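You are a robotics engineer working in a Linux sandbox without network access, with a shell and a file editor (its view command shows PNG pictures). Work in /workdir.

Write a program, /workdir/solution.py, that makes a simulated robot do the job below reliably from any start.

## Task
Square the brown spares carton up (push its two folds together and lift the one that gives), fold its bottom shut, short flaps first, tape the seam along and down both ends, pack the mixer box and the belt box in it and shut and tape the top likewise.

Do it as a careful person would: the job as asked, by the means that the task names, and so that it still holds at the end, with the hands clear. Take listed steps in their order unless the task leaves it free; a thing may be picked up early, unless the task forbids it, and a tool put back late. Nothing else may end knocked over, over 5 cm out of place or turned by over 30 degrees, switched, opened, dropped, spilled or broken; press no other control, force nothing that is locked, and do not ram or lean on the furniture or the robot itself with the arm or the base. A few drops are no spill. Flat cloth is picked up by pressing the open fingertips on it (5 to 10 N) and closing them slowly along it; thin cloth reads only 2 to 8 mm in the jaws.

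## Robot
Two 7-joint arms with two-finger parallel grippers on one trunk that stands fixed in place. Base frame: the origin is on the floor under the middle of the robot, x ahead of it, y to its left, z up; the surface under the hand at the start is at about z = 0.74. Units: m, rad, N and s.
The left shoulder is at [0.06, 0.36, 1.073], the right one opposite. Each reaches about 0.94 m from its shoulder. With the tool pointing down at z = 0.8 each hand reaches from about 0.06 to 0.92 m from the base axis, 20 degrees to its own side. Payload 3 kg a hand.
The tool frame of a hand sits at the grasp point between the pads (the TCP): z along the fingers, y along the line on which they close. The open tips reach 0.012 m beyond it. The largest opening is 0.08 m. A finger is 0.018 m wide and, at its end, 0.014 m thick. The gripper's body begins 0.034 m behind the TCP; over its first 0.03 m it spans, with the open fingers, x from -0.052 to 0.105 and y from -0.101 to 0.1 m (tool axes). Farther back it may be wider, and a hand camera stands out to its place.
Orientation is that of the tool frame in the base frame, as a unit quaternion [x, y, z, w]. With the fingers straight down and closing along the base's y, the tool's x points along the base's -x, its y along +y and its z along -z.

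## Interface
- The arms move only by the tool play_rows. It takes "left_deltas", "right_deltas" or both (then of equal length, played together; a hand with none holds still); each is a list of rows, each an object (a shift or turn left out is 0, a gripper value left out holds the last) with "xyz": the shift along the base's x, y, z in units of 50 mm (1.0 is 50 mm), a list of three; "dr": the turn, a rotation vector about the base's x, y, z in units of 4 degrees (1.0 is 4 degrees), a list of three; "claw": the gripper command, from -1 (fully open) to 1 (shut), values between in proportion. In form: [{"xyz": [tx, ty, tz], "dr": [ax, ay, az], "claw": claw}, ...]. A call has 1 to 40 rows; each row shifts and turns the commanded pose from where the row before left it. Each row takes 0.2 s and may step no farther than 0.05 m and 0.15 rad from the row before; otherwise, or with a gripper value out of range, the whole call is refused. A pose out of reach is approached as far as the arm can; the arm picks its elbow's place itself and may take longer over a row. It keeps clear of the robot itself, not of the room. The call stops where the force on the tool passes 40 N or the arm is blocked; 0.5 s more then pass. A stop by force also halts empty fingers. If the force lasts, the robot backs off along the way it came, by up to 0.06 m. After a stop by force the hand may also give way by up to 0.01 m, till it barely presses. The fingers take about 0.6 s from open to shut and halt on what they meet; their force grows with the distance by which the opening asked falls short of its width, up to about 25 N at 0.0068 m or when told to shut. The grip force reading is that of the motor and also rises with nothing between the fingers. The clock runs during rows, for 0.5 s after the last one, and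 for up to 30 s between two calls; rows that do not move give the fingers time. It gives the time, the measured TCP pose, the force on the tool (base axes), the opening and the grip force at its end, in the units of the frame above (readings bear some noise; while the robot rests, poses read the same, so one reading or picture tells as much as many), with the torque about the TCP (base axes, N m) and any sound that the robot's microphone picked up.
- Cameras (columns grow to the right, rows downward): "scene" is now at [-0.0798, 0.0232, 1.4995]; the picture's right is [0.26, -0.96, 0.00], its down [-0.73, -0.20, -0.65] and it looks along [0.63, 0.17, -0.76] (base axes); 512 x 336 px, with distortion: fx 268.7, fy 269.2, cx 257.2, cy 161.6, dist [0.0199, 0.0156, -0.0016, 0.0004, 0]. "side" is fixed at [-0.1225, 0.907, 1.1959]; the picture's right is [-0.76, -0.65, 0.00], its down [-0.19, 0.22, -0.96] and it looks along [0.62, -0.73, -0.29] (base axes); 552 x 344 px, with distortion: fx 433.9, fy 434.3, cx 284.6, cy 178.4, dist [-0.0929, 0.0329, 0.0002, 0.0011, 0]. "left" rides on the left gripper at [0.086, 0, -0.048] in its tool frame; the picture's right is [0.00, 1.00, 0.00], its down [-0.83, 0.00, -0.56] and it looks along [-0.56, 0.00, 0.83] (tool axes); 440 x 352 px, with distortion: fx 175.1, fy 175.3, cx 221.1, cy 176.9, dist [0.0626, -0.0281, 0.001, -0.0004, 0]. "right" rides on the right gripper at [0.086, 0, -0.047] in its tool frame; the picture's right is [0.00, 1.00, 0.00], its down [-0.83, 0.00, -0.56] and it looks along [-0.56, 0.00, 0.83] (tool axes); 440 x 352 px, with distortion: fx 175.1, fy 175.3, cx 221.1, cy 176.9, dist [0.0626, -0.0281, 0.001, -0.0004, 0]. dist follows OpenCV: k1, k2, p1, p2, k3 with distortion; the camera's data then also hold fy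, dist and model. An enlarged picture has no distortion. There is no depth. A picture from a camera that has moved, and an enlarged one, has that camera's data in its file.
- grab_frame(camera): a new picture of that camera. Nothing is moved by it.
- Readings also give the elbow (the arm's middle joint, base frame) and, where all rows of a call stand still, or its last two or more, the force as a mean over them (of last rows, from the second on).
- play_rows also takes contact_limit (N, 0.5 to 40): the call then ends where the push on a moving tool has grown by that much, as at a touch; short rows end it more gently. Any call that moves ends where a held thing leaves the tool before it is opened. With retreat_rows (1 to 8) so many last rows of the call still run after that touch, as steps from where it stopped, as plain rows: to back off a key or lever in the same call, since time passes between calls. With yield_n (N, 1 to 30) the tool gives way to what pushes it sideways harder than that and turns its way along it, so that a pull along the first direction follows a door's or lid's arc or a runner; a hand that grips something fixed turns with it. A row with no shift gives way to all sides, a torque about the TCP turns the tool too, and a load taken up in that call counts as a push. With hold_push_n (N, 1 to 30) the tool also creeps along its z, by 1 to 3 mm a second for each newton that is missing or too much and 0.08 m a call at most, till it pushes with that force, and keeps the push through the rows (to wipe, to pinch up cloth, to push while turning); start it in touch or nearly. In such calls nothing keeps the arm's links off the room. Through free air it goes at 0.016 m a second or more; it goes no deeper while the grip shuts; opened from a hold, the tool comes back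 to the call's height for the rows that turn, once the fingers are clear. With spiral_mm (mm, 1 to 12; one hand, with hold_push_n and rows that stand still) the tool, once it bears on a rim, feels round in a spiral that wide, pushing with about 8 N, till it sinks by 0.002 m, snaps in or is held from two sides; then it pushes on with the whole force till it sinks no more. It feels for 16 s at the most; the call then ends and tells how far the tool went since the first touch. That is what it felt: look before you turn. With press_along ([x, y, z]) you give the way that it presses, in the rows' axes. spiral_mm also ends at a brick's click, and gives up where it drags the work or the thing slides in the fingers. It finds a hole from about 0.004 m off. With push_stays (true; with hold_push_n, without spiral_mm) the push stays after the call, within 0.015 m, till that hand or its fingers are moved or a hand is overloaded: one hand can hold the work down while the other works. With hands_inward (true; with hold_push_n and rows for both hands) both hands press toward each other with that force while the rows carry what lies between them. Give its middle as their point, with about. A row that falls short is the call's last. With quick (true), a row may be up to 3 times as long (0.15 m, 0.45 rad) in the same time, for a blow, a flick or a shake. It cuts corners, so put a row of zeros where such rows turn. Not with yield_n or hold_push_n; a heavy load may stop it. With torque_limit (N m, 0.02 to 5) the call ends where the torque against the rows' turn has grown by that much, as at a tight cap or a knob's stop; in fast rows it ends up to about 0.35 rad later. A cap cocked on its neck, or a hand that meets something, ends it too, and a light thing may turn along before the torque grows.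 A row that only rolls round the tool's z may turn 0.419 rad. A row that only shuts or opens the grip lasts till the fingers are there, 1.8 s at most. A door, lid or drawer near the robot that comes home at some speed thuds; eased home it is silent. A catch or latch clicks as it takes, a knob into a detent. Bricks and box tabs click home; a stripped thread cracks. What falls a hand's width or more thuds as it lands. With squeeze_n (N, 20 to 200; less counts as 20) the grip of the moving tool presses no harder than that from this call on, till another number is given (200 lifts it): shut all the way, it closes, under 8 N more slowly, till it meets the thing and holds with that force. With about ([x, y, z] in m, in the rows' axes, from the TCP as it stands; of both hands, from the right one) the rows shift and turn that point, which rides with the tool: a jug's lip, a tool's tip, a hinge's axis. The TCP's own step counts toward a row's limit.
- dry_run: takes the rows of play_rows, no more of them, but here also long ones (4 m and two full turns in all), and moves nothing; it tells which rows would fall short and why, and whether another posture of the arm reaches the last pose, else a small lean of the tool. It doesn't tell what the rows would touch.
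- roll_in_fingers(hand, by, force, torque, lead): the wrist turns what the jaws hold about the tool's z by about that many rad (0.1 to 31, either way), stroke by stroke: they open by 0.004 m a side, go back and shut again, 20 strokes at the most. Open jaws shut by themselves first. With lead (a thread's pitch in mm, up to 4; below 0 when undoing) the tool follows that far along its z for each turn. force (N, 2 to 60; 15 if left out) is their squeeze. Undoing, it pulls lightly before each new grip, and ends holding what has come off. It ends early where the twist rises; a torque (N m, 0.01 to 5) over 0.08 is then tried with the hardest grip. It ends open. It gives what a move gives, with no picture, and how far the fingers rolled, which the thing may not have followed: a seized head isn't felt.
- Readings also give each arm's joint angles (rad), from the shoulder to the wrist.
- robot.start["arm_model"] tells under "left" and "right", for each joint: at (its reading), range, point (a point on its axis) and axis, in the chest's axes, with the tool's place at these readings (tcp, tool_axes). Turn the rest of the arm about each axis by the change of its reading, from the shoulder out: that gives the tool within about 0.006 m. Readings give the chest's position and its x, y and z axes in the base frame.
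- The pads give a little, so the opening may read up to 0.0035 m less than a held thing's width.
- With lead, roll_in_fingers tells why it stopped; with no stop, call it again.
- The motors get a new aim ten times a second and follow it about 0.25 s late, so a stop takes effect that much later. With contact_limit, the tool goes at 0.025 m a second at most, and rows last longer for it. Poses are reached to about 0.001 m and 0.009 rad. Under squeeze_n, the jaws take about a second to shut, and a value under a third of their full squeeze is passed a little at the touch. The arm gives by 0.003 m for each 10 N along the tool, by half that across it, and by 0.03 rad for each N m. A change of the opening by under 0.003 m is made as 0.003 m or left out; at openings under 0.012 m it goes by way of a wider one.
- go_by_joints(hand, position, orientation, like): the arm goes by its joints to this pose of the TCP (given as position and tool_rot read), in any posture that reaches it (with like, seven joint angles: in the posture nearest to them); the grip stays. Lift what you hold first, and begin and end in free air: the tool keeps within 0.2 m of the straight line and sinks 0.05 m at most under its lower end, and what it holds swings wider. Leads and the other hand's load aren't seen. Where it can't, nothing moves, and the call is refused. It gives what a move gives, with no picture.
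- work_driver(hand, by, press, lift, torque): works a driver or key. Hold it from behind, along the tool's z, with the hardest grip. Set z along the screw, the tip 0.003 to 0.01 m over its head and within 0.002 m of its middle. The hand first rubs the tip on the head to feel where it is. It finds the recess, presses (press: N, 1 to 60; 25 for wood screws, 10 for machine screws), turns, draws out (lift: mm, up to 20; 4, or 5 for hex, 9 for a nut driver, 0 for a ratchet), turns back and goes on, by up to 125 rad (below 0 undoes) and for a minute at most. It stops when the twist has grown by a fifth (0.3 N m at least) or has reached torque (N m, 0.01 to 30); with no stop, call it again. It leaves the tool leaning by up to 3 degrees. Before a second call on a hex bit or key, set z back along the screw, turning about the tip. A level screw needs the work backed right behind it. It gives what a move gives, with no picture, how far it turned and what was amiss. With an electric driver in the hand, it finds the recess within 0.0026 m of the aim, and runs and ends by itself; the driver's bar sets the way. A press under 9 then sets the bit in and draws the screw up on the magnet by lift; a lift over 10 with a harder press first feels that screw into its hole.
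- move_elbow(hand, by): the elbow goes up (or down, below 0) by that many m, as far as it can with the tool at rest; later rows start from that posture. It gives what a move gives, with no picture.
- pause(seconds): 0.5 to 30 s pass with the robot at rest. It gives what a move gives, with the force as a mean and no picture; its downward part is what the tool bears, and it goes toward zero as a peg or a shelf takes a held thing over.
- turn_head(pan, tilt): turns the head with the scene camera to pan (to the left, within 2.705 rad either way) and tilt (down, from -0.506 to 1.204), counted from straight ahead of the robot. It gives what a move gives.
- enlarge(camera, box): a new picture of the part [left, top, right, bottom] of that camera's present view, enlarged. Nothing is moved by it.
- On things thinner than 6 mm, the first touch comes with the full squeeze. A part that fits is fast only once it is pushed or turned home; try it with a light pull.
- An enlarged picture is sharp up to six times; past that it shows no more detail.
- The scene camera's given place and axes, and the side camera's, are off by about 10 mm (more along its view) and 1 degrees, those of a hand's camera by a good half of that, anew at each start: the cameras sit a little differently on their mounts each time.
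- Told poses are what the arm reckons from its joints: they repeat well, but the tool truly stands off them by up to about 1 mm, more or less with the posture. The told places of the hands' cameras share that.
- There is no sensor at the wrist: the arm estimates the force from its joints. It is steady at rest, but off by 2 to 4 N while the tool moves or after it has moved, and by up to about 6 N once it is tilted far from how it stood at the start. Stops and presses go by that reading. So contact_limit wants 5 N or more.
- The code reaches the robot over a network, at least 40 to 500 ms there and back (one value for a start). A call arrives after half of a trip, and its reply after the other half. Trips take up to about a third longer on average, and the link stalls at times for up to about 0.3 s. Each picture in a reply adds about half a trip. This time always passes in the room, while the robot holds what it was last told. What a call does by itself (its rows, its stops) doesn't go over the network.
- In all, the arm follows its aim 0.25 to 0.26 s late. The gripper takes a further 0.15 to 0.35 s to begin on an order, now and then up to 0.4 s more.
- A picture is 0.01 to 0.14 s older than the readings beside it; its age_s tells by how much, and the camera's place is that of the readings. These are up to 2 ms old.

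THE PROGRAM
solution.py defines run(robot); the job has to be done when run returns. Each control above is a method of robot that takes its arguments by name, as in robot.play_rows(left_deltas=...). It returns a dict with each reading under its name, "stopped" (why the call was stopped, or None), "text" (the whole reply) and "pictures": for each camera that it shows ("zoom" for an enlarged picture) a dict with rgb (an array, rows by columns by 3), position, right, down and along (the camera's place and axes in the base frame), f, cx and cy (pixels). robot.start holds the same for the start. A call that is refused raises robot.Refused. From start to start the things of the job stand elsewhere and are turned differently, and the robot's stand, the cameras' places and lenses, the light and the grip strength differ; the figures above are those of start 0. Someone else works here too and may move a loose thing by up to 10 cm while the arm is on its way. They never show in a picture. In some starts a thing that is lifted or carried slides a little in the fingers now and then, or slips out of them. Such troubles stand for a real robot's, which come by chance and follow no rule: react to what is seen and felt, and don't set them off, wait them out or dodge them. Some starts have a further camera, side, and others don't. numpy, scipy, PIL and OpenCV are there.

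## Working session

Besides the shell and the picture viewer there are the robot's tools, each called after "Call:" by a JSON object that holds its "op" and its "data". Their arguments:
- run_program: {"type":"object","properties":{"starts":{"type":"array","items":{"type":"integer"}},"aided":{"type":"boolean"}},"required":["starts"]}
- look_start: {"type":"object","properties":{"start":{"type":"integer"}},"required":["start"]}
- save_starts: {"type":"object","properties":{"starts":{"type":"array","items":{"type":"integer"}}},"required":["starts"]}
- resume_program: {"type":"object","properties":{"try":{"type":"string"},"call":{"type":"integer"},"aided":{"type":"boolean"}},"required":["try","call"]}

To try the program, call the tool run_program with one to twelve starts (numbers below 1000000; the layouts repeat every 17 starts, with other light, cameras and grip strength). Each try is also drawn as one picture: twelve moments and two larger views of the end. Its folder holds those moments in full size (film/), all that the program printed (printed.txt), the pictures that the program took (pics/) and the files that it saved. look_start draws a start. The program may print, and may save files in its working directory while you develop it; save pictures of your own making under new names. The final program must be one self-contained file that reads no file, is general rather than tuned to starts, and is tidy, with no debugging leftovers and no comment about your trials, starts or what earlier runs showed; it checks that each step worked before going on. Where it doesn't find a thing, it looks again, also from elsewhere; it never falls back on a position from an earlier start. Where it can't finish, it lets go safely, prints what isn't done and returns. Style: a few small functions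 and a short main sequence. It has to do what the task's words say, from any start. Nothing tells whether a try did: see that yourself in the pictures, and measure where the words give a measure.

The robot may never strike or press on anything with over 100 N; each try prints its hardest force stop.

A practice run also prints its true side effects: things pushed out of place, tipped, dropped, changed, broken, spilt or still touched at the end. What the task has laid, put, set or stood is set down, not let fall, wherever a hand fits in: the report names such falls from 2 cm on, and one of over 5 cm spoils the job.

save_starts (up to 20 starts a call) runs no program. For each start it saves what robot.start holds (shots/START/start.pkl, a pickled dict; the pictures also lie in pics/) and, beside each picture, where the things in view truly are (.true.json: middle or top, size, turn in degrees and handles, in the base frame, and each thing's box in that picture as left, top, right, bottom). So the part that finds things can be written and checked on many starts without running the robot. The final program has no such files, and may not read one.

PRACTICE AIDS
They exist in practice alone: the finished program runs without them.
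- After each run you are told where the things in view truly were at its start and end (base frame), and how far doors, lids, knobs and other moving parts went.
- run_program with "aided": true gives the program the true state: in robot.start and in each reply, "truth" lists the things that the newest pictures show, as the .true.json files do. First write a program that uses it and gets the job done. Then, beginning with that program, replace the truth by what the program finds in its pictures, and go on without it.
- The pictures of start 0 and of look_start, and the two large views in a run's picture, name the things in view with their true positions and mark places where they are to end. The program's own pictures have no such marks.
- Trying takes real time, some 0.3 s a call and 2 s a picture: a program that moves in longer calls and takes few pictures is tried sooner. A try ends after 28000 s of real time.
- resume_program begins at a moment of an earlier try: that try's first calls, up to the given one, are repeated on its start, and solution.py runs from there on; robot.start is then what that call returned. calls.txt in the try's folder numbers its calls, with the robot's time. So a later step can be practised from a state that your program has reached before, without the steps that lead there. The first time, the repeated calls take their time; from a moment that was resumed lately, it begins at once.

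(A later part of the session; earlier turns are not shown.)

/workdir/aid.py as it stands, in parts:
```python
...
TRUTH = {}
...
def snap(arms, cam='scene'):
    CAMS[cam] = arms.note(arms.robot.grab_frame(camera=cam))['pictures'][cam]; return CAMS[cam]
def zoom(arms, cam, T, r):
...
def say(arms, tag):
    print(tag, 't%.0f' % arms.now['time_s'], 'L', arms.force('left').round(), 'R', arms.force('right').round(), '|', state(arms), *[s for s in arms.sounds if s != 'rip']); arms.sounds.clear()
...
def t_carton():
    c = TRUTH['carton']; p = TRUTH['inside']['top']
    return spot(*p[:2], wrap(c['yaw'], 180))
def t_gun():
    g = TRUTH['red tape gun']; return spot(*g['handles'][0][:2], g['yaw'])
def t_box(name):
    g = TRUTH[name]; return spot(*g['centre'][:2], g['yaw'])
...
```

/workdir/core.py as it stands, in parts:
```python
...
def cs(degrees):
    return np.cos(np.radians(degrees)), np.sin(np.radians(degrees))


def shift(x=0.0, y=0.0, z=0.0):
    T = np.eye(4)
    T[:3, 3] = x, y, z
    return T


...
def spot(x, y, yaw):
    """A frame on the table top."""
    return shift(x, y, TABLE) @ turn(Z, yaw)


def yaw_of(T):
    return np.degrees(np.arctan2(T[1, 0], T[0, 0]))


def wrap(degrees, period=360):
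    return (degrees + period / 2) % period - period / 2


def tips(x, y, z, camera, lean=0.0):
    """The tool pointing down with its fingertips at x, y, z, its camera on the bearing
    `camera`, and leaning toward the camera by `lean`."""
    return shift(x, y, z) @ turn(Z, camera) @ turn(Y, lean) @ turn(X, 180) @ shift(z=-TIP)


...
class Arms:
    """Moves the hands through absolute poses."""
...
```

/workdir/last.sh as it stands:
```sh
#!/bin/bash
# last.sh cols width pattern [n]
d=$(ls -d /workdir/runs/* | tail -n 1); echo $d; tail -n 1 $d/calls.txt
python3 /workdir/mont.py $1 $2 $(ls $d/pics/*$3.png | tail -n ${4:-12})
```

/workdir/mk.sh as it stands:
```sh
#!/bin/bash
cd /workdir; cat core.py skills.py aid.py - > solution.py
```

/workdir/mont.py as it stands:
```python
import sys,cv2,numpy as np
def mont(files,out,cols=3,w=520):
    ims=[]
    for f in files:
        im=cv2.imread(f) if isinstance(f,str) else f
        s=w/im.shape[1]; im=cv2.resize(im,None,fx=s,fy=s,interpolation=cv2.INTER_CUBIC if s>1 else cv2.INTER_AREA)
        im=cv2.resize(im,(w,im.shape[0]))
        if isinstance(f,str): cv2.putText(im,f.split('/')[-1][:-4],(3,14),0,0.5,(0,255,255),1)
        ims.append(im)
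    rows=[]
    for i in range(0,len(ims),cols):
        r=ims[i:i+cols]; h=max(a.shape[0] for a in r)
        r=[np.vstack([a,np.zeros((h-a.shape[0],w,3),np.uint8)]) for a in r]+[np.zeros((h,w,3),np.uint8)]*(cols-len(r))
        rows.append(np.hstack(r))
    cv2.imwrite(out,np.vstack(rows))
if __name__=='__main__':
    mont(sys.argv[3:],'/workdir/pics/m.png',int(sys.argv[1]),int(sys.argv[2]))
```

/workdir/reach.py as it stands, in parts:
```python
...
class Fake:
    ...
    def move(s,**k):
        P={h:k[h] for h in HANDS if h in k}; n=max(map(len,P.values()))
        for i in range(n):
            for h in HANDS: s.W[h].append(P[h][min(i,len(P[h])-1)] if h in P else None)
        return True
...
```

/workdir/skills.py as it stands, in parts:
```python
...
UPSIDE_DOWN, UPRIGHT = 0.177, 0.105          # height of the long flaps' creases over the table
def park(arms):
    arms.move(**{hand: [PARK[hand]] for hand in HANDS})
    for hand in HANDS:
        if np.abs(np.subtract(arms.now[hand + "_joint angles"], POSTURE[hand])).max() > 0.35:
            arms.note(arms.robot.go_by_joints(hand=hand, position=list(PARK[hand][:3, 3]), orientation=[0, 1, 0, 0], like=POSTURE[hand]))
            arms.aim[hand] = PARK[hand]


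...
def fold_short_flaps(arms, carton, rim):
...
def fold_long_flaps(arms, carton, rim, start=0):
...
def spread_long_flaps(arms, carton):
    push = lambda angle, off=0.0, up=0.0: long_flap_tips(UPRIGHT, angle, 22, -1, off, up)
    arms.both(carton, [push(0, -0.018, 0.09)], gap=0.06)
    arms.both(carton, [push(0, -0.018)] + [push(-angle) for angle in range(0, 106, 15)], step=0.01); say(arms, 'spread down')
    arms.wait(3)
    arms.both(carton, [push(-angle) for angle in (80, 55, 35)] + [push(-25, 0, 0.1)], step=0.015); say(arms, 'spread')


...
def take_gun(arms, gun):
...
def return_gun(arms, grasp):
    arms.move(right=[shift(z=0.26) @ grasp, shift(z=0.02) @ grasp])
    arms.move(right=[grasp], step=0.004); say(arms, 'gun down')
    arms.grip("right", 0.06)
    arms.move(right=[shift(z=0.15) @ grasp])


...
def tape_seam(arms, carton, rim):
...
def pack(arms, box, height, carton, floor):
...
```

```bash
cd /workdir && python3 - <<'E'
s=open('aid.py').read()
s=s.replace("""    c = TRUTH['carton']; p = TRUTH['inside']['top']
    return spot(*p[:2], wrap(c['yaw'], 180))""","""    c = TRUTH['carton']; n = np.array([-cs(c['yaw'])[1], cs(c['yaw'])[0]]); p = np.array(c['centre'][:2])
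    m = np.mean([t['centre'][:2] for k, t in TRUTH.items() if 'now' in t], axis=0)
    return spot(*(p + n * 0.0765 * np.sign((m - p) @ n)), wrap(c['yaw'], 180))""")
open('aid.py','w').write(s)
E
./mk.sh <<'E'
def run(robot):
    arms=Arms(robot); snap(arms,'side'); snap(arms); C=t_carton(); print(C[:3,3],yaw_of(C))
    try:
        spread_long_flaps(arms,C); park(arms); zoom(arms,'scene',C@shift(z=0.1),0.15); snap(arms); say(arms,'end'); C=t_carton(); print(C[:3,3],yaw_of(C))
        pack(arms,t_box('mixer box'),0.038,C,0.006)
        pack(arms,t_box('belt box'),0.034,C,0.044)
        park(arms); zoom(arms,'scene',C@shift(z=0.1),0.15); snap(arms); say(arms,'end'); print(TRUTH['mixer box'],TRUTH['belt box'])
    except Trouble as e: print(e); return
E
```

```text
(no output)
```

Call:
{"op": "resume_program", "data": {"try": "039_start1", "call": 97, "aided": true}}

```text
start 1: the program ran to its end; ended at 398 s after 32 calls; force stops 0; side effects: none; picture: runs/040_start1/film.png
truly, at the start (base frame, m): brown spares carton middle [0.585, -0.035, 0.742], turned -90.0 degrees; mixer box middle [0.559, 0.243, 0.759], turned 63.0 degrees; brown spares carton inside top [0.54, -0.035, 0.818], turned -90.0 degrees; belt box middle [0.736, 0.246, 0.757], turned 80.0 degrees; brown spares carton back wall middle [0.585, -0.185, 0.751], turned to 178.0 degrees (shut 90.0, open 0.0); brown spares carton back top flap middle [0.674, -0.185, 0.751], turned to 0.0 degrees (shut 90.0, open 0.0); brown spares carton right wall middle [0.585, -0.22, 0.744], turned to 2.0 degrees (shut 90.0, open 0.0); brown spares carton right top flap middle [0.67, -0.22, 0.744], turned to -0.0 degrees (shut 90.0, open 0.0); brown spares carton back bottom flap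 middle [0.496, -0.185, 0.751], turned to 0.0 degrees (shut 90.0, open 0.0); brown spares carton front top flap middle [0.674, -0.035, 0.742], turned to 0.0 degrees (shut 90.0, open 0.0); brown spares carton left wall middle [0.585, 0.0, 0.748], turned to 2.0 degrees (shut 90.0, open 0.0); brown spares carton right bottom flap middle [0.5, -0.22, 0.744], turned to -0.0 degrees (shut 90.0, open 0.0); brown spares carton left top flap middle [0.67, 0.0, 0.748], turned to 0.0 degrees (shut 90.0, open 0.0); brown spares carton front bottom flap middle [0.496, -0.035, 0.742], turned to 0.0 degrees (shut 90.0, open 0.0); brown spares carton left bottom flap middle [0.5, 0.0, 0.748], turned to 0.0 degrees (shut 90.0, open 0.0); red tape gun middle [0.619, -0.436, 0.769], turned 10.0 degrees
truly, at the end (base frame, m): brown spares carton middle [0.551, -0.184, 0.792], turned 169.0 degrees; mixer box middle [0.566, -0.11, 0.763], turned 79.0 degrees; belt box middle [0.566, -0.109, 0.799], turned 79.0 degrees; brown spares carton front top flap middle [0.545, -0.217, 0.862], turned to -59.5 degrees (shut 90.0, open 0.0); brown spares carton back top flap middle [0.584, -0.001, 0.863], turned to -58.2 degrees (shut 90.0, open 0.0); red tape gun middle [0.62, -0.437, 0.769], turned 10.0 degrees; brown spares carton right top flap middle [0.455, -0.088, 0.877], turned to 0.0 degrees (shut 90.0, open 0.0); brown spares carton back wall middle [0.578, -0.033, 0.792], turned to 90.9 degrees (shut 90.0, open 0.0); brown spares carton left top flap middle [0.674, -0.13, 0.877], turned to -0.2 degrees (shut 90.0, open 0.0); brown spares carton right wall middle [0.455, -0.088, 0.792], turned to 89.1 degrees (shut 90.0, open 0.0)
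truly, parts that move: brown spares carton back wall turns from 90 (shut) to 0 (open) degrees: 178 at the start, 90.9 to 178 on the way, 90.9 at the end; brown spares carton back top flap turns from 90 (shut) to 0 (open) degrees: 0 at the start, -102 to 1.9 on the way, -58.2 at the end; brown spares carton right wall turns from 90 (shut) to 0 (open) degrees: 2 at the start, 2 to 89.1 on the way, 89.1 at the end; brown spares carton right top flap turns from 90 (shut) to 0 (open) degrees: -0 at the start, -0 to -0 on the way, 0 at the end; brown spares carton back bottom flap turns from 90 (shut) to 0 (open) degrees: 0 at the start, 0 to 90.3 on the way, 90 at the end; brown spares carton front top flap turns from 90 (shut) to 0 (open) degrees: 0 at the start, -104.2 to 0.9 on the way, -59.5 at the end; brown spares carton left wall turns from 90 (shut) to 0 (open) degrees: 2 at the start, 2 to 89.1 on the way, 89.1 at the end; brown spares carton right bottom flap turns from 90 (shut) to 0 (open) degrees: -0 at the start, -0 to 90.8 on the way, 89.9 at the end
[ 0.566 -0.109  0.74 ] -10.999999999999998
spread down t331 L [-2. -1.  8.] R [1. 1. 6.] | Bb=90 Bt=-101 fbf=90 ftf=-104 lbf=89 lw=89 rbf=89 [0.551, -0.185, 0.792] y169 t90
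spread t339 L [-0.  2.  0.] R [ 1. -0. -0.] | Bb=90 Bt=-58 fbf=90 ftf=-59 lbf=89 lw=89 rbf=89 [0.551, -0.184, 0.792] y169 t90
end t344 L [-1.  0.  1.] R [-0.  1.  0.] | Bt=-58 ftf=-59 [0.551, -0.184, 0.792] y169 t90
[ 0.566 -0.109  0.74 ] -10.999999999999998
gap 0.0486
over t358 L [-0.  1. -0.] R [-0. -0. -0.] | Bb=90 Bt=-58 fbf=90 ftf=-59 lbf=89 lw=89 rbf=89 [0.551, -0.184, 0.792] y169 t90
in t361 L [-1.  1.  0.] R [-0. -0. -0.] | Bb=90 Bt=-58 fbf=90 ftf=-59 lbf=89 lw=89 rbf=89 [0.551, -0.184, 0.792] y169 t90
down t364 L [-1.  2.  1.] R [-0. -1. -0.] | Bb=90 Bt=-58 fbf=90 ftf=-59 lbf=89 lw=89 rbf=89 [0.551, -0.184, 0.792] y169 t90
out t369 L [-1. -1. -0.] R [ 0. -0. -0.] | Bb=90 Bt=-58 fbf=90 ftf=-59 lbf=89 lw=89 rbf=89 [0.551, -0.184, 0.792] y169 t90
gap 0.0538
over t381 L [ 0.  3. -1.] R [-0.  1.  2.] | Bb=90 Bt=-58 fbf=90 ftf=-59 lbf=89 lw=89 rbf=89 [0.551, -0.184, 0.792] y169 t90
in t384 L [-1.  1. -0.] R [0. 1. 2.] | Bb=90 Bt=-58 fbf=90 ftf=-59 lbf=89 lw=89 rbf=89 [0.551, -0.184, 0.792] y169 t90
down t387 L [-2.  0.  2.] R [-0.  1.  2.] | Bb=90 Bt=-58 fbf=90 ftf=-59 lbf=89 lw=89 rbf=89 [0.551, -0.184, 0.792] y169 t90
out t391 L [-1. -1.  1.] R [0. 1. 2.] | Bb=90 Bt=-58 fbf=90 ftf=-59 lbf=89 lw=89 rbf=89 [0.551, -0.184, 0.792] y169 t90
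end t396 L [-2. -0. -1.] R [ 1.  0. -1.] | Bt=-58 ftf=-59 [0.551, -0.184, 0.792] y169 t90
{'name': 'mixer box', 'centre': [0.566, -0.11, 0.763], 'size': [0.13, 0.05, 0.038], 'yaw': 79.0, 'tilt': 0, 'foot_top_z': [0.743, 0.782]} {'name': 'belt box', 'centre': [0.566, -0.109, 0.799], 'size': [0.1, 0.054, 0.034], 'yaw': 79.0, 'tilt': 0, 'foot_top_z': [0.782, 0.816]}
```

```bash
cd /workdir && ./last.sh 2 800 zoom
```

```text
/workdir/runs/040_start1
129 397.6 s grab_frame
```

View /workdir/pics/m.png

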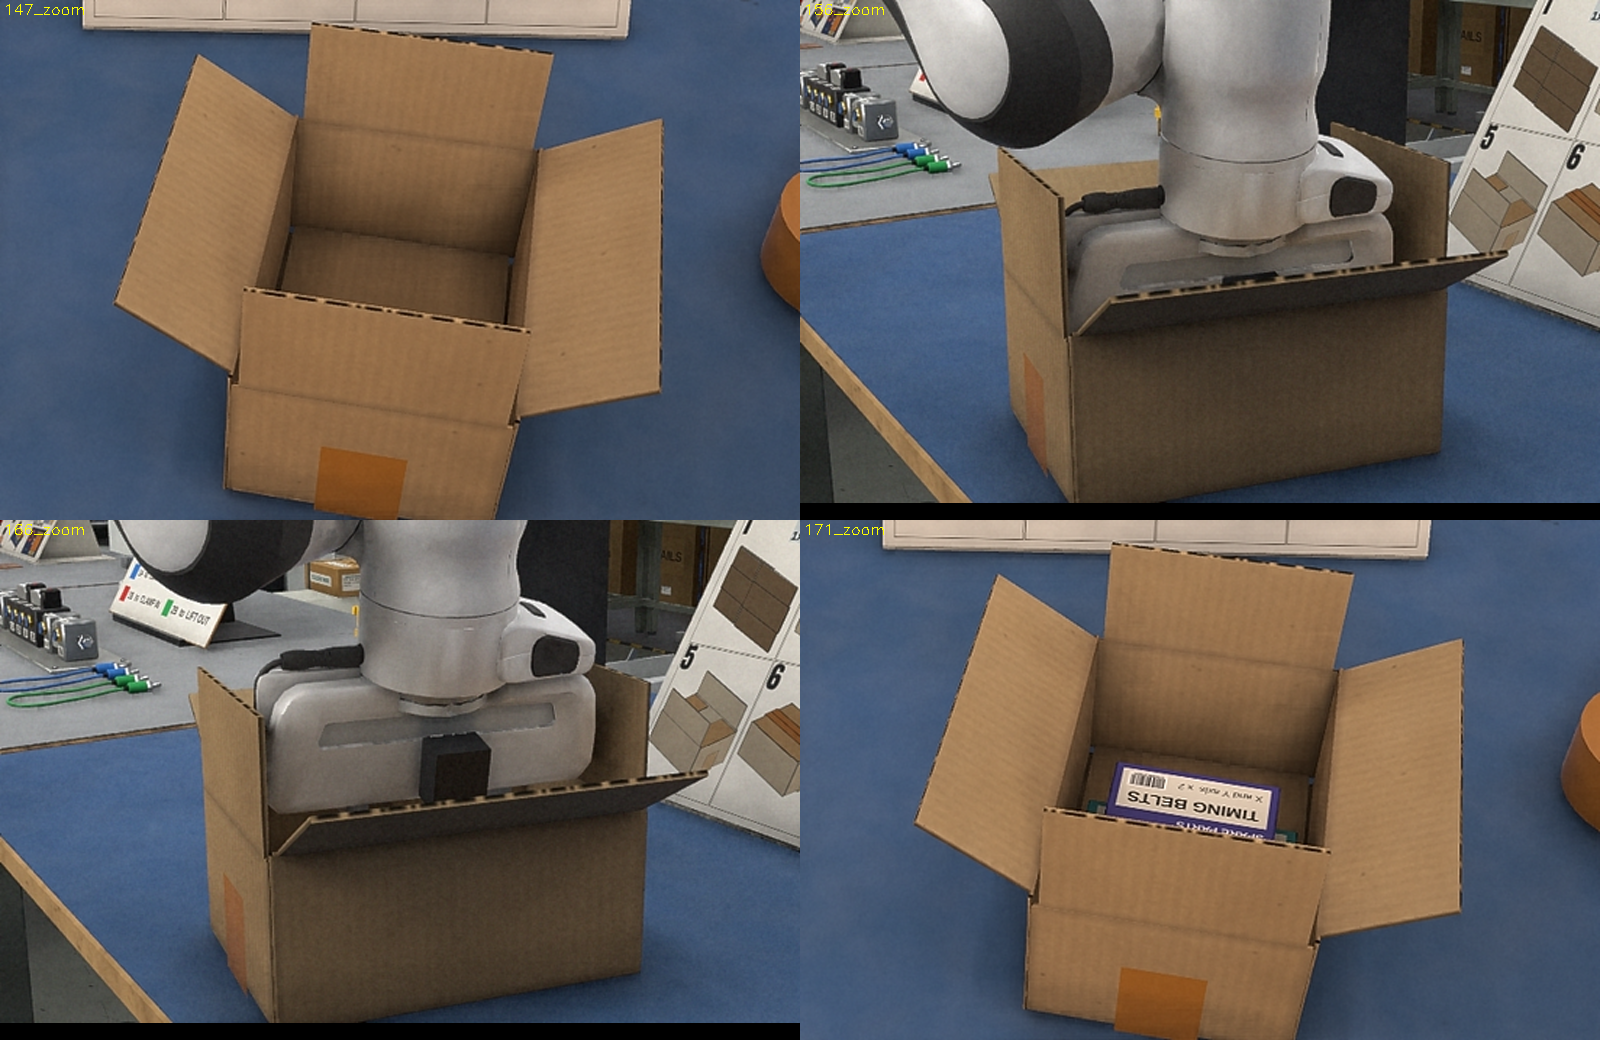

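```bash
cd /workdir && ./mk.sh <<'E'
def run(robot):
    arms=Arms(robot); snap(arms,'side'); snap(arms); C=spot(0.566,-0.109,-11)
    try:
        fold_short_flaps(arms,C,UPRIGHT)
        fold_long_flaps(arms,C,UPRIGHT,-60); park(arms); zoom(arms,'scene',C@shift(z=0.1),0.15); snap(arms); say(arms,'longs'); C=t_carton(); print(C[:3,3],yaw_of(C))
        g=take_gun(arms,t_gun())
        if not 0.02<arms.now['right_finger_gap']<0.023: print('lost'); return
        tape_seam(arms,C,UPRIGHT); return_gun(arms,g); park(arms); zoom(arms,'scene',C@shift(z=0.1),0.15); zoom(arms,'side',C@shift(z=0.1),0.15);snap(arms); say(arms,'end')
        arms.move(left=[C@tips(0.12,0.1,0.25,60,0), C@tips(0.15,0.05,0.15,30,20)]); snap(arms,'left'); park(arms)
    except Trouble as e: print(e); return
E
```

```text
(no output)
```

Call:
{"op": "resume_program", "data": {"try": "040_start1", "call": 129, "aided": true}}

```text
start 1: the program ran to its end; ended at 562 s after 47 calls; force stops 0; side effects: none; picture: runs/041_start1/film.png
truly, at the start (base frame, m): brown spares carton middle [0.585, -0.035, 0.742], turned -90.0 degrees; mixer box middle [0.559, 0.243, 0.759], turned 63.0 degrees; brown spares carton inside top [0.54, -0.035, 0.818], turned -90.0 degrees; belt box middle [0.736, 0.246, 0.757], turned 80.0 degrees; brown spares carton back wall middle [0.585, -0.185, 0.751], turned to 178.0 degrees (shut 90.0, open 0.0); brown spares carton back top flap middle [0.674, -0.185, 0.751], turned to 0.0 degrees (shut 90.0, open 0.0); brown spares carton right wall middle [0.585, -0.22, 0.744], turned to 2.0 degrees (shut 90.0, open 0.0); brown spares carton right top flap middle [0.67, -0.22, 0.744], turned to -0.0 degrees (shut 90.0, open 0.0); brown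 spares carton back bottom flap middle [0.496, -0.185, 0.751], turned to 0.0 degrees (shut 90.0, open 0.0); brown spares carton front top flap middle [0.674, -0.035, 0.742], turned to 0.0 degrees (shut 90.0, open 0.0); brown spares carton left wall middle [0.585, 0.0, 0.748], turned to 2.0 degrees (shut 90.0, open 0.0); brown spares carton right bottom flap middle [0.5, -0.22, 0.744], turned to -0.0 degrees (shut 90.0, open 0.0); brown spares carton left top flap middle [0.67, 0.0, 0.748], turned to 0.0 degrees (shut 90.0, open 0.0); brown spares carton front bottom flap middle [0.496, -0.035, 0.742], turned to 0.0 degrees (shut 90.0, open 0.0); brown spares carton left bottom flap middle [0.5, 0.0, 0.748], turned to 0.0 degrees (shut 90.0, open 0.0); red tape gun middle [0.619, -0.436, 0.769], turned 10.0 degrees
truly, at the end (base frame, m): brown spares carton middle [0.555, -0.185, 0.792], turned 169.0 degrees; mixer box middle [0.569, -0.11, 0.762], turned 79.0 degrees; belt box middle [0.57, -0.11, 0.798], turned 79.0 degrees; brown spares carton left top flap middle [0.641, -0.123, 0.839], turned to 89.7 degrees (shut 90.0, open 0.0); brown spares carton left wall middle [0.678, -0.129, 0.792], turned to 89.1 degrees (shut 90.0, open 0.0); brown spares carton back top flap middle [0.574, -0.071, 0.844], turned to 89.3 degrees (shut 90.0, open 0.0); brown spares carton front top flap middle [0.562, -0.147, 0.843], turned to 89.7 degrees (shut 90.0, open 0.0); brown spares carton back wall middle [0.581, -0.033, 0.792], turned to 90.9 degrees (shut 90.0, open 0.0); brown spares carton right top flap middle [0.496, -0.095, 0.839], turned to 89.7 degrees (shut 90.0, open 0.0); brown spares carton front bottom flap middle [0.562, -0.147, 0.742], turned to 90.0 degrees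 (shut 90.0, open 0.0); brown spares carton right bottom flap middle [0.496, -0.095, 0.745], turned to 89.7 degrees (shut 90.0, open 0.0); brown spares carton right wall middle [0.458, -0.088, 0.792], turned to 89.1 degrees (shut 90.0, open 0.0); leaflet middle [0.999, -0.11, 0.873], turned -90.0 degrees; red tape gun middle [0.622, -0.44, 0.769], turned 10.0 degrees
truly, parts that move: brown spares carton back wall turns from 90 (shut) to 0 (open) degrees: 178 at the start, 90.9 to 178 on the way, 90.9 at the end; brown spares carton back top flap turns from 90 (shut) to 0 (open) degrees: 0 at the start, -102 to 89.3 on the way, 89.3 at the end; brown spares carton right wall turns from 90 (shut) to 0 (open) degrees: 2 at the start, 2 to 89.1 on the way, 89.1 at the end; brown spares carton right top flap turns from 90 (shut) to 0 (open) degrees: -0 at the start, -0 to 149.6 on the way, 89.7 at the end; brown spares carton back bottom flap turns from 90 (shut) to 0 (open) degrees: 0 at the start, 0 to 0 on the way, 0 at the end; brown spares carton front top flap turns from 90 (shut) to 0 (open) degrees: 0 at the start, -104.2 to 89.8 on the way, 89.7 at the end; brown spares carton left wall turns from 90 (shut) to 0 (open) degrees: 2 at the start, 2 to 89.1 on the way, 89.1 at the end; brown spares carton right bottom flap turns from 90 (shut) to 0 (open) degrees: -0 at the start, -0 to 89.9 on the way, 89.7 at the end
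 rbf=89 rtf=89 [0.553, -0.185, 0.792] y169 t90
longs down t429 L [-1.  4.  7.] R [-0. -6.  6.] | Bt=87 fbf=90 ftf=87 lbf=89 ltf=89 lw=89 rbf=89 rtf=89 [0.553, -0.184, 0.792] y169 t90
longs t454 L [-1.  0. -0.] R [ 0. -1. -1.] | Bt=46 fbf=90 ftf=45 lbf=89 ltf=88 lw=89 rbf=89 rtf=89 [0.553, -0.184, 0.792] y169 t90
longs t461 L [1. 1. 1.] R [ 1.  1. -0.] | Bt=46 ftf=45 ltf=88 rtf=89 [0.553, -0.184, 0.792] y169 t90
[ 0.568 -0.109  0.74 ] -10.999999999999998
gap 0.0218
clamp roller [141.1   2.4  20. ] F [ 1.7  0.3 -4.1] 0.0218 LF [-0.  0. 10.]
near roller [135.8   2.1 -49.9] F [ 2.1  1.4 -3.3] 0.0218 LF [-0.  0. 10.]
press roller [123.9   2.1 -50.1] F [ 5.4  1.4 -4.5] 0.0218 LF [-0.  0. 10.]
top roller [69.7  1.4  9.5] F [ 3.9  1.  -1.3] 0.0218 LF [ 0. -0.  7.] rip rip
steady roller [69.5  1.3  9.4] F [ 3.1  1.6 -0.3] 0.0218 LF [-1.  3.  6.]
top roller [-109.1    1.2    8.5] F [3.9 0.4 2.8] 0.0218 LF [-0.  2.  6.] rip rip rip rip rip rip rip
down roller [-125.5   -1.2  -54.3] F [-0.6  1.3 -3.3] 0.0218 LF [1. 1. 7.] rip snap rip snap
38 roller [-127.3   -1.1  -53.9] F [-3.8  0.7 -3. ] 0.0218 LF [2. 1. 6.]
32 roller [-129.8   -0.7  -53.9] F [-2.6 -0.6 -3.1] 0.0218 LF [2. 1. 6.]
off roller [-153.8   -0.1  -50.8] F [ 4.6  0.7 -4.6] 0.0218 LF [2. 1. 6.]
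away roller [-48.7  -0.3  99.4] F [ 3.1  0.3 -4.5] 0.0218 LF [-0.  2.  5.]
gun down t545 L [ 0.  1. -1.] R [-0.  0.  1.] | Bt=89 fbf=90 ftf=89 lbf=89 ltf=89 lw=89 rbf=89 rtf=89 [0.555, -0.185, 0.792] y169 t90
end t555 L [-1. -0.  0.] R [ 1.  1. -1.] | Bt=89 ftf=89 ltf=89 rtf=89 [0.555, -0.185, 0.792] y169 t90
, 0.286, -0.09, 0.015]
left_force: [-1.2, 1.1, 2.9]
left_wrist_torque: [-0.04, -0.31, -0.03]
left_finger_gap: 0.0647
left_finger_force: 0.1
left_joint angles: [0.405, 1.236, 0.492, 0.44, -0.304, 1.604, -1.951]
left_elbow: [0.3411, 0.1969, 1.1079]
left hand out of reach, approached as far as the arm can: row 21 (row 21: the arm is stretched; short by 0.009 m and 0.052 rad)
right_position: [0.5014, -0.4426, 1.0915]
right_tool_rot: [0.003, 1.0, 0.0, 0.002]
right_force: [0.7, 0.2, 0.1]
right_wrist_torque: [0.16, 0.01, -0.02]
right_finger_gap: 0.0599
right_finger_force: 0.0
right_joint angles: [-0.148, -0.314, -0.035, 2.356, -0.01, 1.096, -0.171]
right_elbow: [0.041, -0.3601, 1.399]
left joints allow a turn about the tool's z of: [1.745, -4.014]
chest position: [0.0001, 0.0001, 1.0731]
chest axes: [[1.0, -0.0001, 0.0], [0.0001, 1.0, -0.0001], [0.0, 0.0001, 1.0]]
head pan, tilt: [0.033, 0.815]
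a pose was out of reach
```

```bash
cd /workdir && head -5 runs/041_start1/printed.txt; ./last.sh 2 800 zoom; ls runs/041_start1/film
```

```text
90 t408 L [1. 2. 8.] R [-2.  0.  6.] | Bt=-58 fbf=90 ftf=-59 lbf=89 ltf=80 lw=89 rbf=89 rtf=79 [0.553, -0.185, 0.792] y169 t90
158 t410 L [2. 1. 4.] R [-3.  1.  4.] | Bt=-58 fbf=90 ftf=-59 lbf=89 ltf=148 lw=89 rbf=89 rtf=149 [0.553, -0.185, 0.792] y169 t90
shorts t420 L [-0.  1. -1.] R [ 1.  1. -2.] | Bt=-58 fbf=90 ftf=-59 lbf=89 ltf=88 lw=89 rbf=89 rtf=89 [0.553, -0.185, 0.792] y169 t90
longs down t429 L [-1.  4.  7.] R [-0. -6.  6.] | Bt=87 fbf=90 ftf=87 lbf=89 ltf=89 lw=89 rbf=89 rtf=89 [0.553, -0.184, 0.792] y169 t90
longs t454 L [-1.  0. -0.] R [ 0. -1. -1.] | Bt=46 fbf=90 ftf=45 lbf=89 ltf=88 lw=89 rbf=89 rtf=89 [0.553, -0.184, 0.792] y169 t90
/workdir/runs/041_start1
176 562.1 s play_rows
00_320s.png
01_339s.png
02_358s.png
03_398s.png
04_399s.png
05_420s.png
06_450s.png
07_462s.png
08_488s.png
09_543s.png
10_556s.png
11_562s.png
```

View /workdir/pics/m.png

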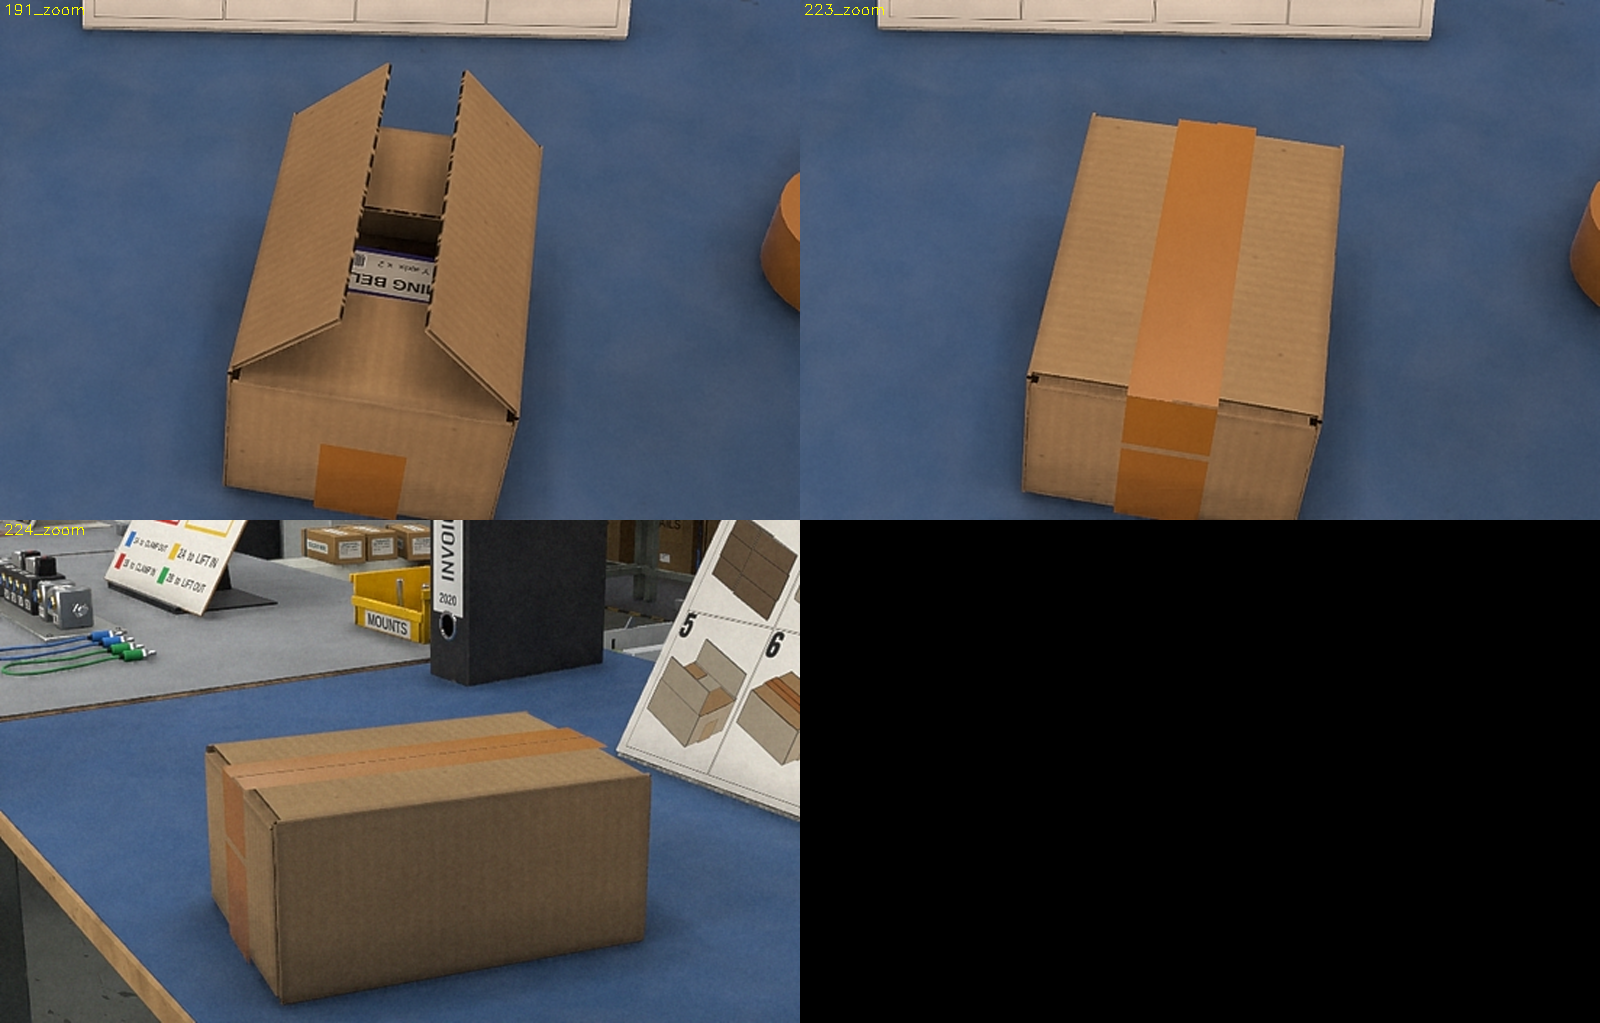

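```bash
cd /workdir && tail -48 runs/041_start1/calls.txt | tr '\n' ';' && ./mk.sh <<'E'
def run(robot):
    arms=Arms(robot); C=spot(0.569,-0.109,-11)
    try:
        arms.move(right=[C@tips(0,-0.1,0.3,270,0),C@tips(0.12,-0.03,0.2,350,0),C@tips(0.13,-0.02,0.13,350,5)]); snap(arms,'right'); zoom(arms,'right',C@shift(0.11,0,0.07),0.06)
        arms.move(right=[C@tips(0.1,-0.03,0.2,350,0),C@tips(0.11,-0.12,0.2,290,10),C@tips(0.13,-0.1,0.13,290,30)]); zoom(arms,'right',C@shift(0.11,0,0.07),0.06)
        arms.move(right=[C@tips(0.0,-0.12,0.25,270,10),C@tips(-0.15,-0.02,0.2,180,0),C@tips(-0.16,0,0.11,180,20)]); zoom(arms,'right',C@shift(-0.11,0,0.07),0.06)
        arms.move(right=[C@tips(-0.16,-0.08,0.11,240,25)]); zoom(arms,'right',C@shift(-0.11,0,0.07),0.06)
    except Trouble as e: print(e); return
E
```

```text
129 397.6 s grab_frame;130 398.2 s grab_frame;131 398.7 s grab_frame;132 402.7 s play_rows;133 407.8 s play_rows;134 410.5 s play_rows;135 416.4 s pause;136 420.0 s play_rows;137 422.9 s play_rows;138 428.9 s play_rows;139 449.8 s pause;140 453.5 s play_rows;141 457.5 s play_rows;142 459.1 s go_by_joints;143 461.0 s go_by_joints;144 461.4 s enlarge;145 462.0 s grab_frame;146 464.6 s play_rows;147 466.1 s play_rows;148 467.8 s play_rows;149 469.4 s play_rows;150 471.5 s play_rows;151 477.2 s play_rows;152 481.1 s play_rows;153 483.9 s play_rows;154 486.0 s play_rows;155 488.3 s play_rows;156 495.6 s play_rows;157 500.1 s play_rows;158 502.3 s play_rows;159 511.2 s play_rows;160 514.7 s play_rows;161 522.4 s play_rows;162 524.6 s play_rows;163 526.7 s play_rows;164 529.2 s play_rows;165 532.0 s play_rows;166 536.7 s play_rows;167 542.5 s play_rows;168 544.6 s play_rows;169 546.6 s play_rows;170 548.2 s play_rows;171 550.3 s play_rows;172 554.9 s go_by_joints;173 555.3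 s enlarge;174 555.9 s enlarge;175 556.4 s grab_frame;176 562.1 s play_rows;
```

Call:
{"op": "resume_program", "data": {"try": "041_start1", "call": 175, "aided": true}}

```text
start 1: the program ran to its end; ended at 583 s after 13 calls; force stops 0; side effects: none; picture: runs/042_start1/film.png
truly, at the start (base frame, m): brown spares carton middle [0.585, -0.035, 0.742], turned -90.0 degrees; mixer box middle [0.559, 0.243, 0.759], turned 63.0 degrees; brown spares carton inside top [0.54, -0.035, 0.818], turned -90.0 degrees; belt box middle [0.736, 0.246, 0.757], turned 80.0 degrees; brown spares carton back wall middle [0.585, -0.185, 0.751], turned to 178.0 degrees (shut 90.0, open 0.0); brown spares carton back top flap middle [0.674, -0.185, 0.751], turned to 0.0 degrees (shut 90.0, open 0.0); brown spares carton right wall middle [0.585, -0.22, 0.744], turned to 2.0 degrees (shut 90.0, open 0.0); brown spares carton right top flap middle [0.67, -0.22, 0.744], turned to -0.0 degrees (shut 90.0, open 0.0); brown spares carton back bottom flap middle [0.496, -0.185, 0.751], turned to 0.0 degrees (shut 90.0, open 0.0); brown spares carton front top flap middle [0.674, -0.035, 0.742], turned to 0.0 degrees (shut 90.0, open 0.0); brown spares carton left wall middle [0.585, 0.0, 0.748], turned to 2.0 degrees (shut 90.0, open 0.0); brown spares carton right bottom flap middle [0.5, -0.22, 0.744], turned to -0.0 degrees (shut 90.0, open 0.0); brown spares carton left top flap middle [0.67, 0.0, 0.748], turned to 0.0 degrees (shut 90.0, open 0.0); brown spares carton front bottom flap middle [0.496, -0.035, 0.742], turned to 0.0 degrees (shut 90.0, open 0.0); brown spares carton left bottom flap middle [0.5, 0.0, 0.748], turned to 0.0 degrees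 (shut 90.0, open 0.0); red tape gun middle [0.619, -0.436, 0.769], turned 10.0 degrees
truly, at the end (base frame, m): brown spares carton middle [0.556, -0.184, 0.792], turned 170.0 degrees; mixer box middle [0.57, -0.11, 0.762], turned 80.0 degrees; belt box middle [0.57, -0.109, 0.798], turned 79.0 degrees; brown spares carton right wall middle [0.458, -0.089, 0.792], turned to 89.1 degrees (shut 90.0, open 0.0); brown spares carton right top flap middle [0.496, -0.095, 0.839], turned to 89.7 degrees (shut 90.0, open 0.0); brown spares carton right bottom flap middle [0.496, -0.095, 0.745], turned to 89.7 degrees (shut 90.0, open 0.0); brown spares carton front top flap middle [0.562, -0.147, 0.843], turned to 89.5 degrees (shut 90.0, open 0.0); brown spares carton back top flap middle [0.574, -0.07, 0.844], turned to 88.9 degrees (shut 90.0, open 0.0); brown spares carton front bottom flap middle [0.562, -0.147, 0.742], turned to 90.0 degrees (shut 90.0, open 0.0); brown spares carton back wall middle [0.581, -0.033, 0.792], turned to 90.9 degrees (shut 90.0, open 0.0); brown spares carton left top flap middle [0.641, -0.122, 0.839], turned to 89.7 degrees (shut 90.0, open 0.0); brown spares carton left bottom flap middle [0.641, -0.122, 0.745], turned to 89.7 degrees (shut 90.0, open 0.0); brown spares carton left wall middle [0.678, -0.129, 0.792], turned to 89.1 degrees (shut 90.0, open 0.0); red tape gun middle [0.621, -0.439, 0.769], turned 10.0 degrees
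truly, parts that move: brown spares carton back wall turns from 90 (shut) to 0 (open) degrees: 178 at the start, 90.9 to 178 on the way, 90.9 at the end; brown spares carton back top flap turns from 90 (shut) to 0 (open) degrees: 0 at the start, -58.2 to 89 on the way, 88.9 at the end; brown spares carton right wall turns from 90 (shut) to 0 (open) degrees: 2 at the start, 2 to 89.1 on the way, 89.1 at the end; brown spares carton right top flap turns from 90 (shut) to 0 (open) degrees: -0 at the start, -0 to 149.6 on the way, 89.7 at the end; brown spares carton back bottom flap turns from 90 (shut) to 0 (open) degrees: 0 at the start, 0 to 90 on the way, 90 at the end; brown spares carton front top flap turns from 90 (shut) to 0 (open) degrees: 0 at the start, -59.5 to 89.6 on the way, 89.5 at the end; brown spares carton left wall turns from 90 (shut) to 0 (open) degrees: 2 at the start, 2 to 89.1 on the way, 89.1 at the end; brown spares carton right bottom flap turns from 90 (shut) to 0 (open) degrees: -0 at the start, -0 to 89.9 on the way, 89.7 at the end
```

```bash
cd /workdir && ./last.sh 2 800 zoom
```

```text
/workdir/runs/042_start1
188 582.5 s enlarge
```

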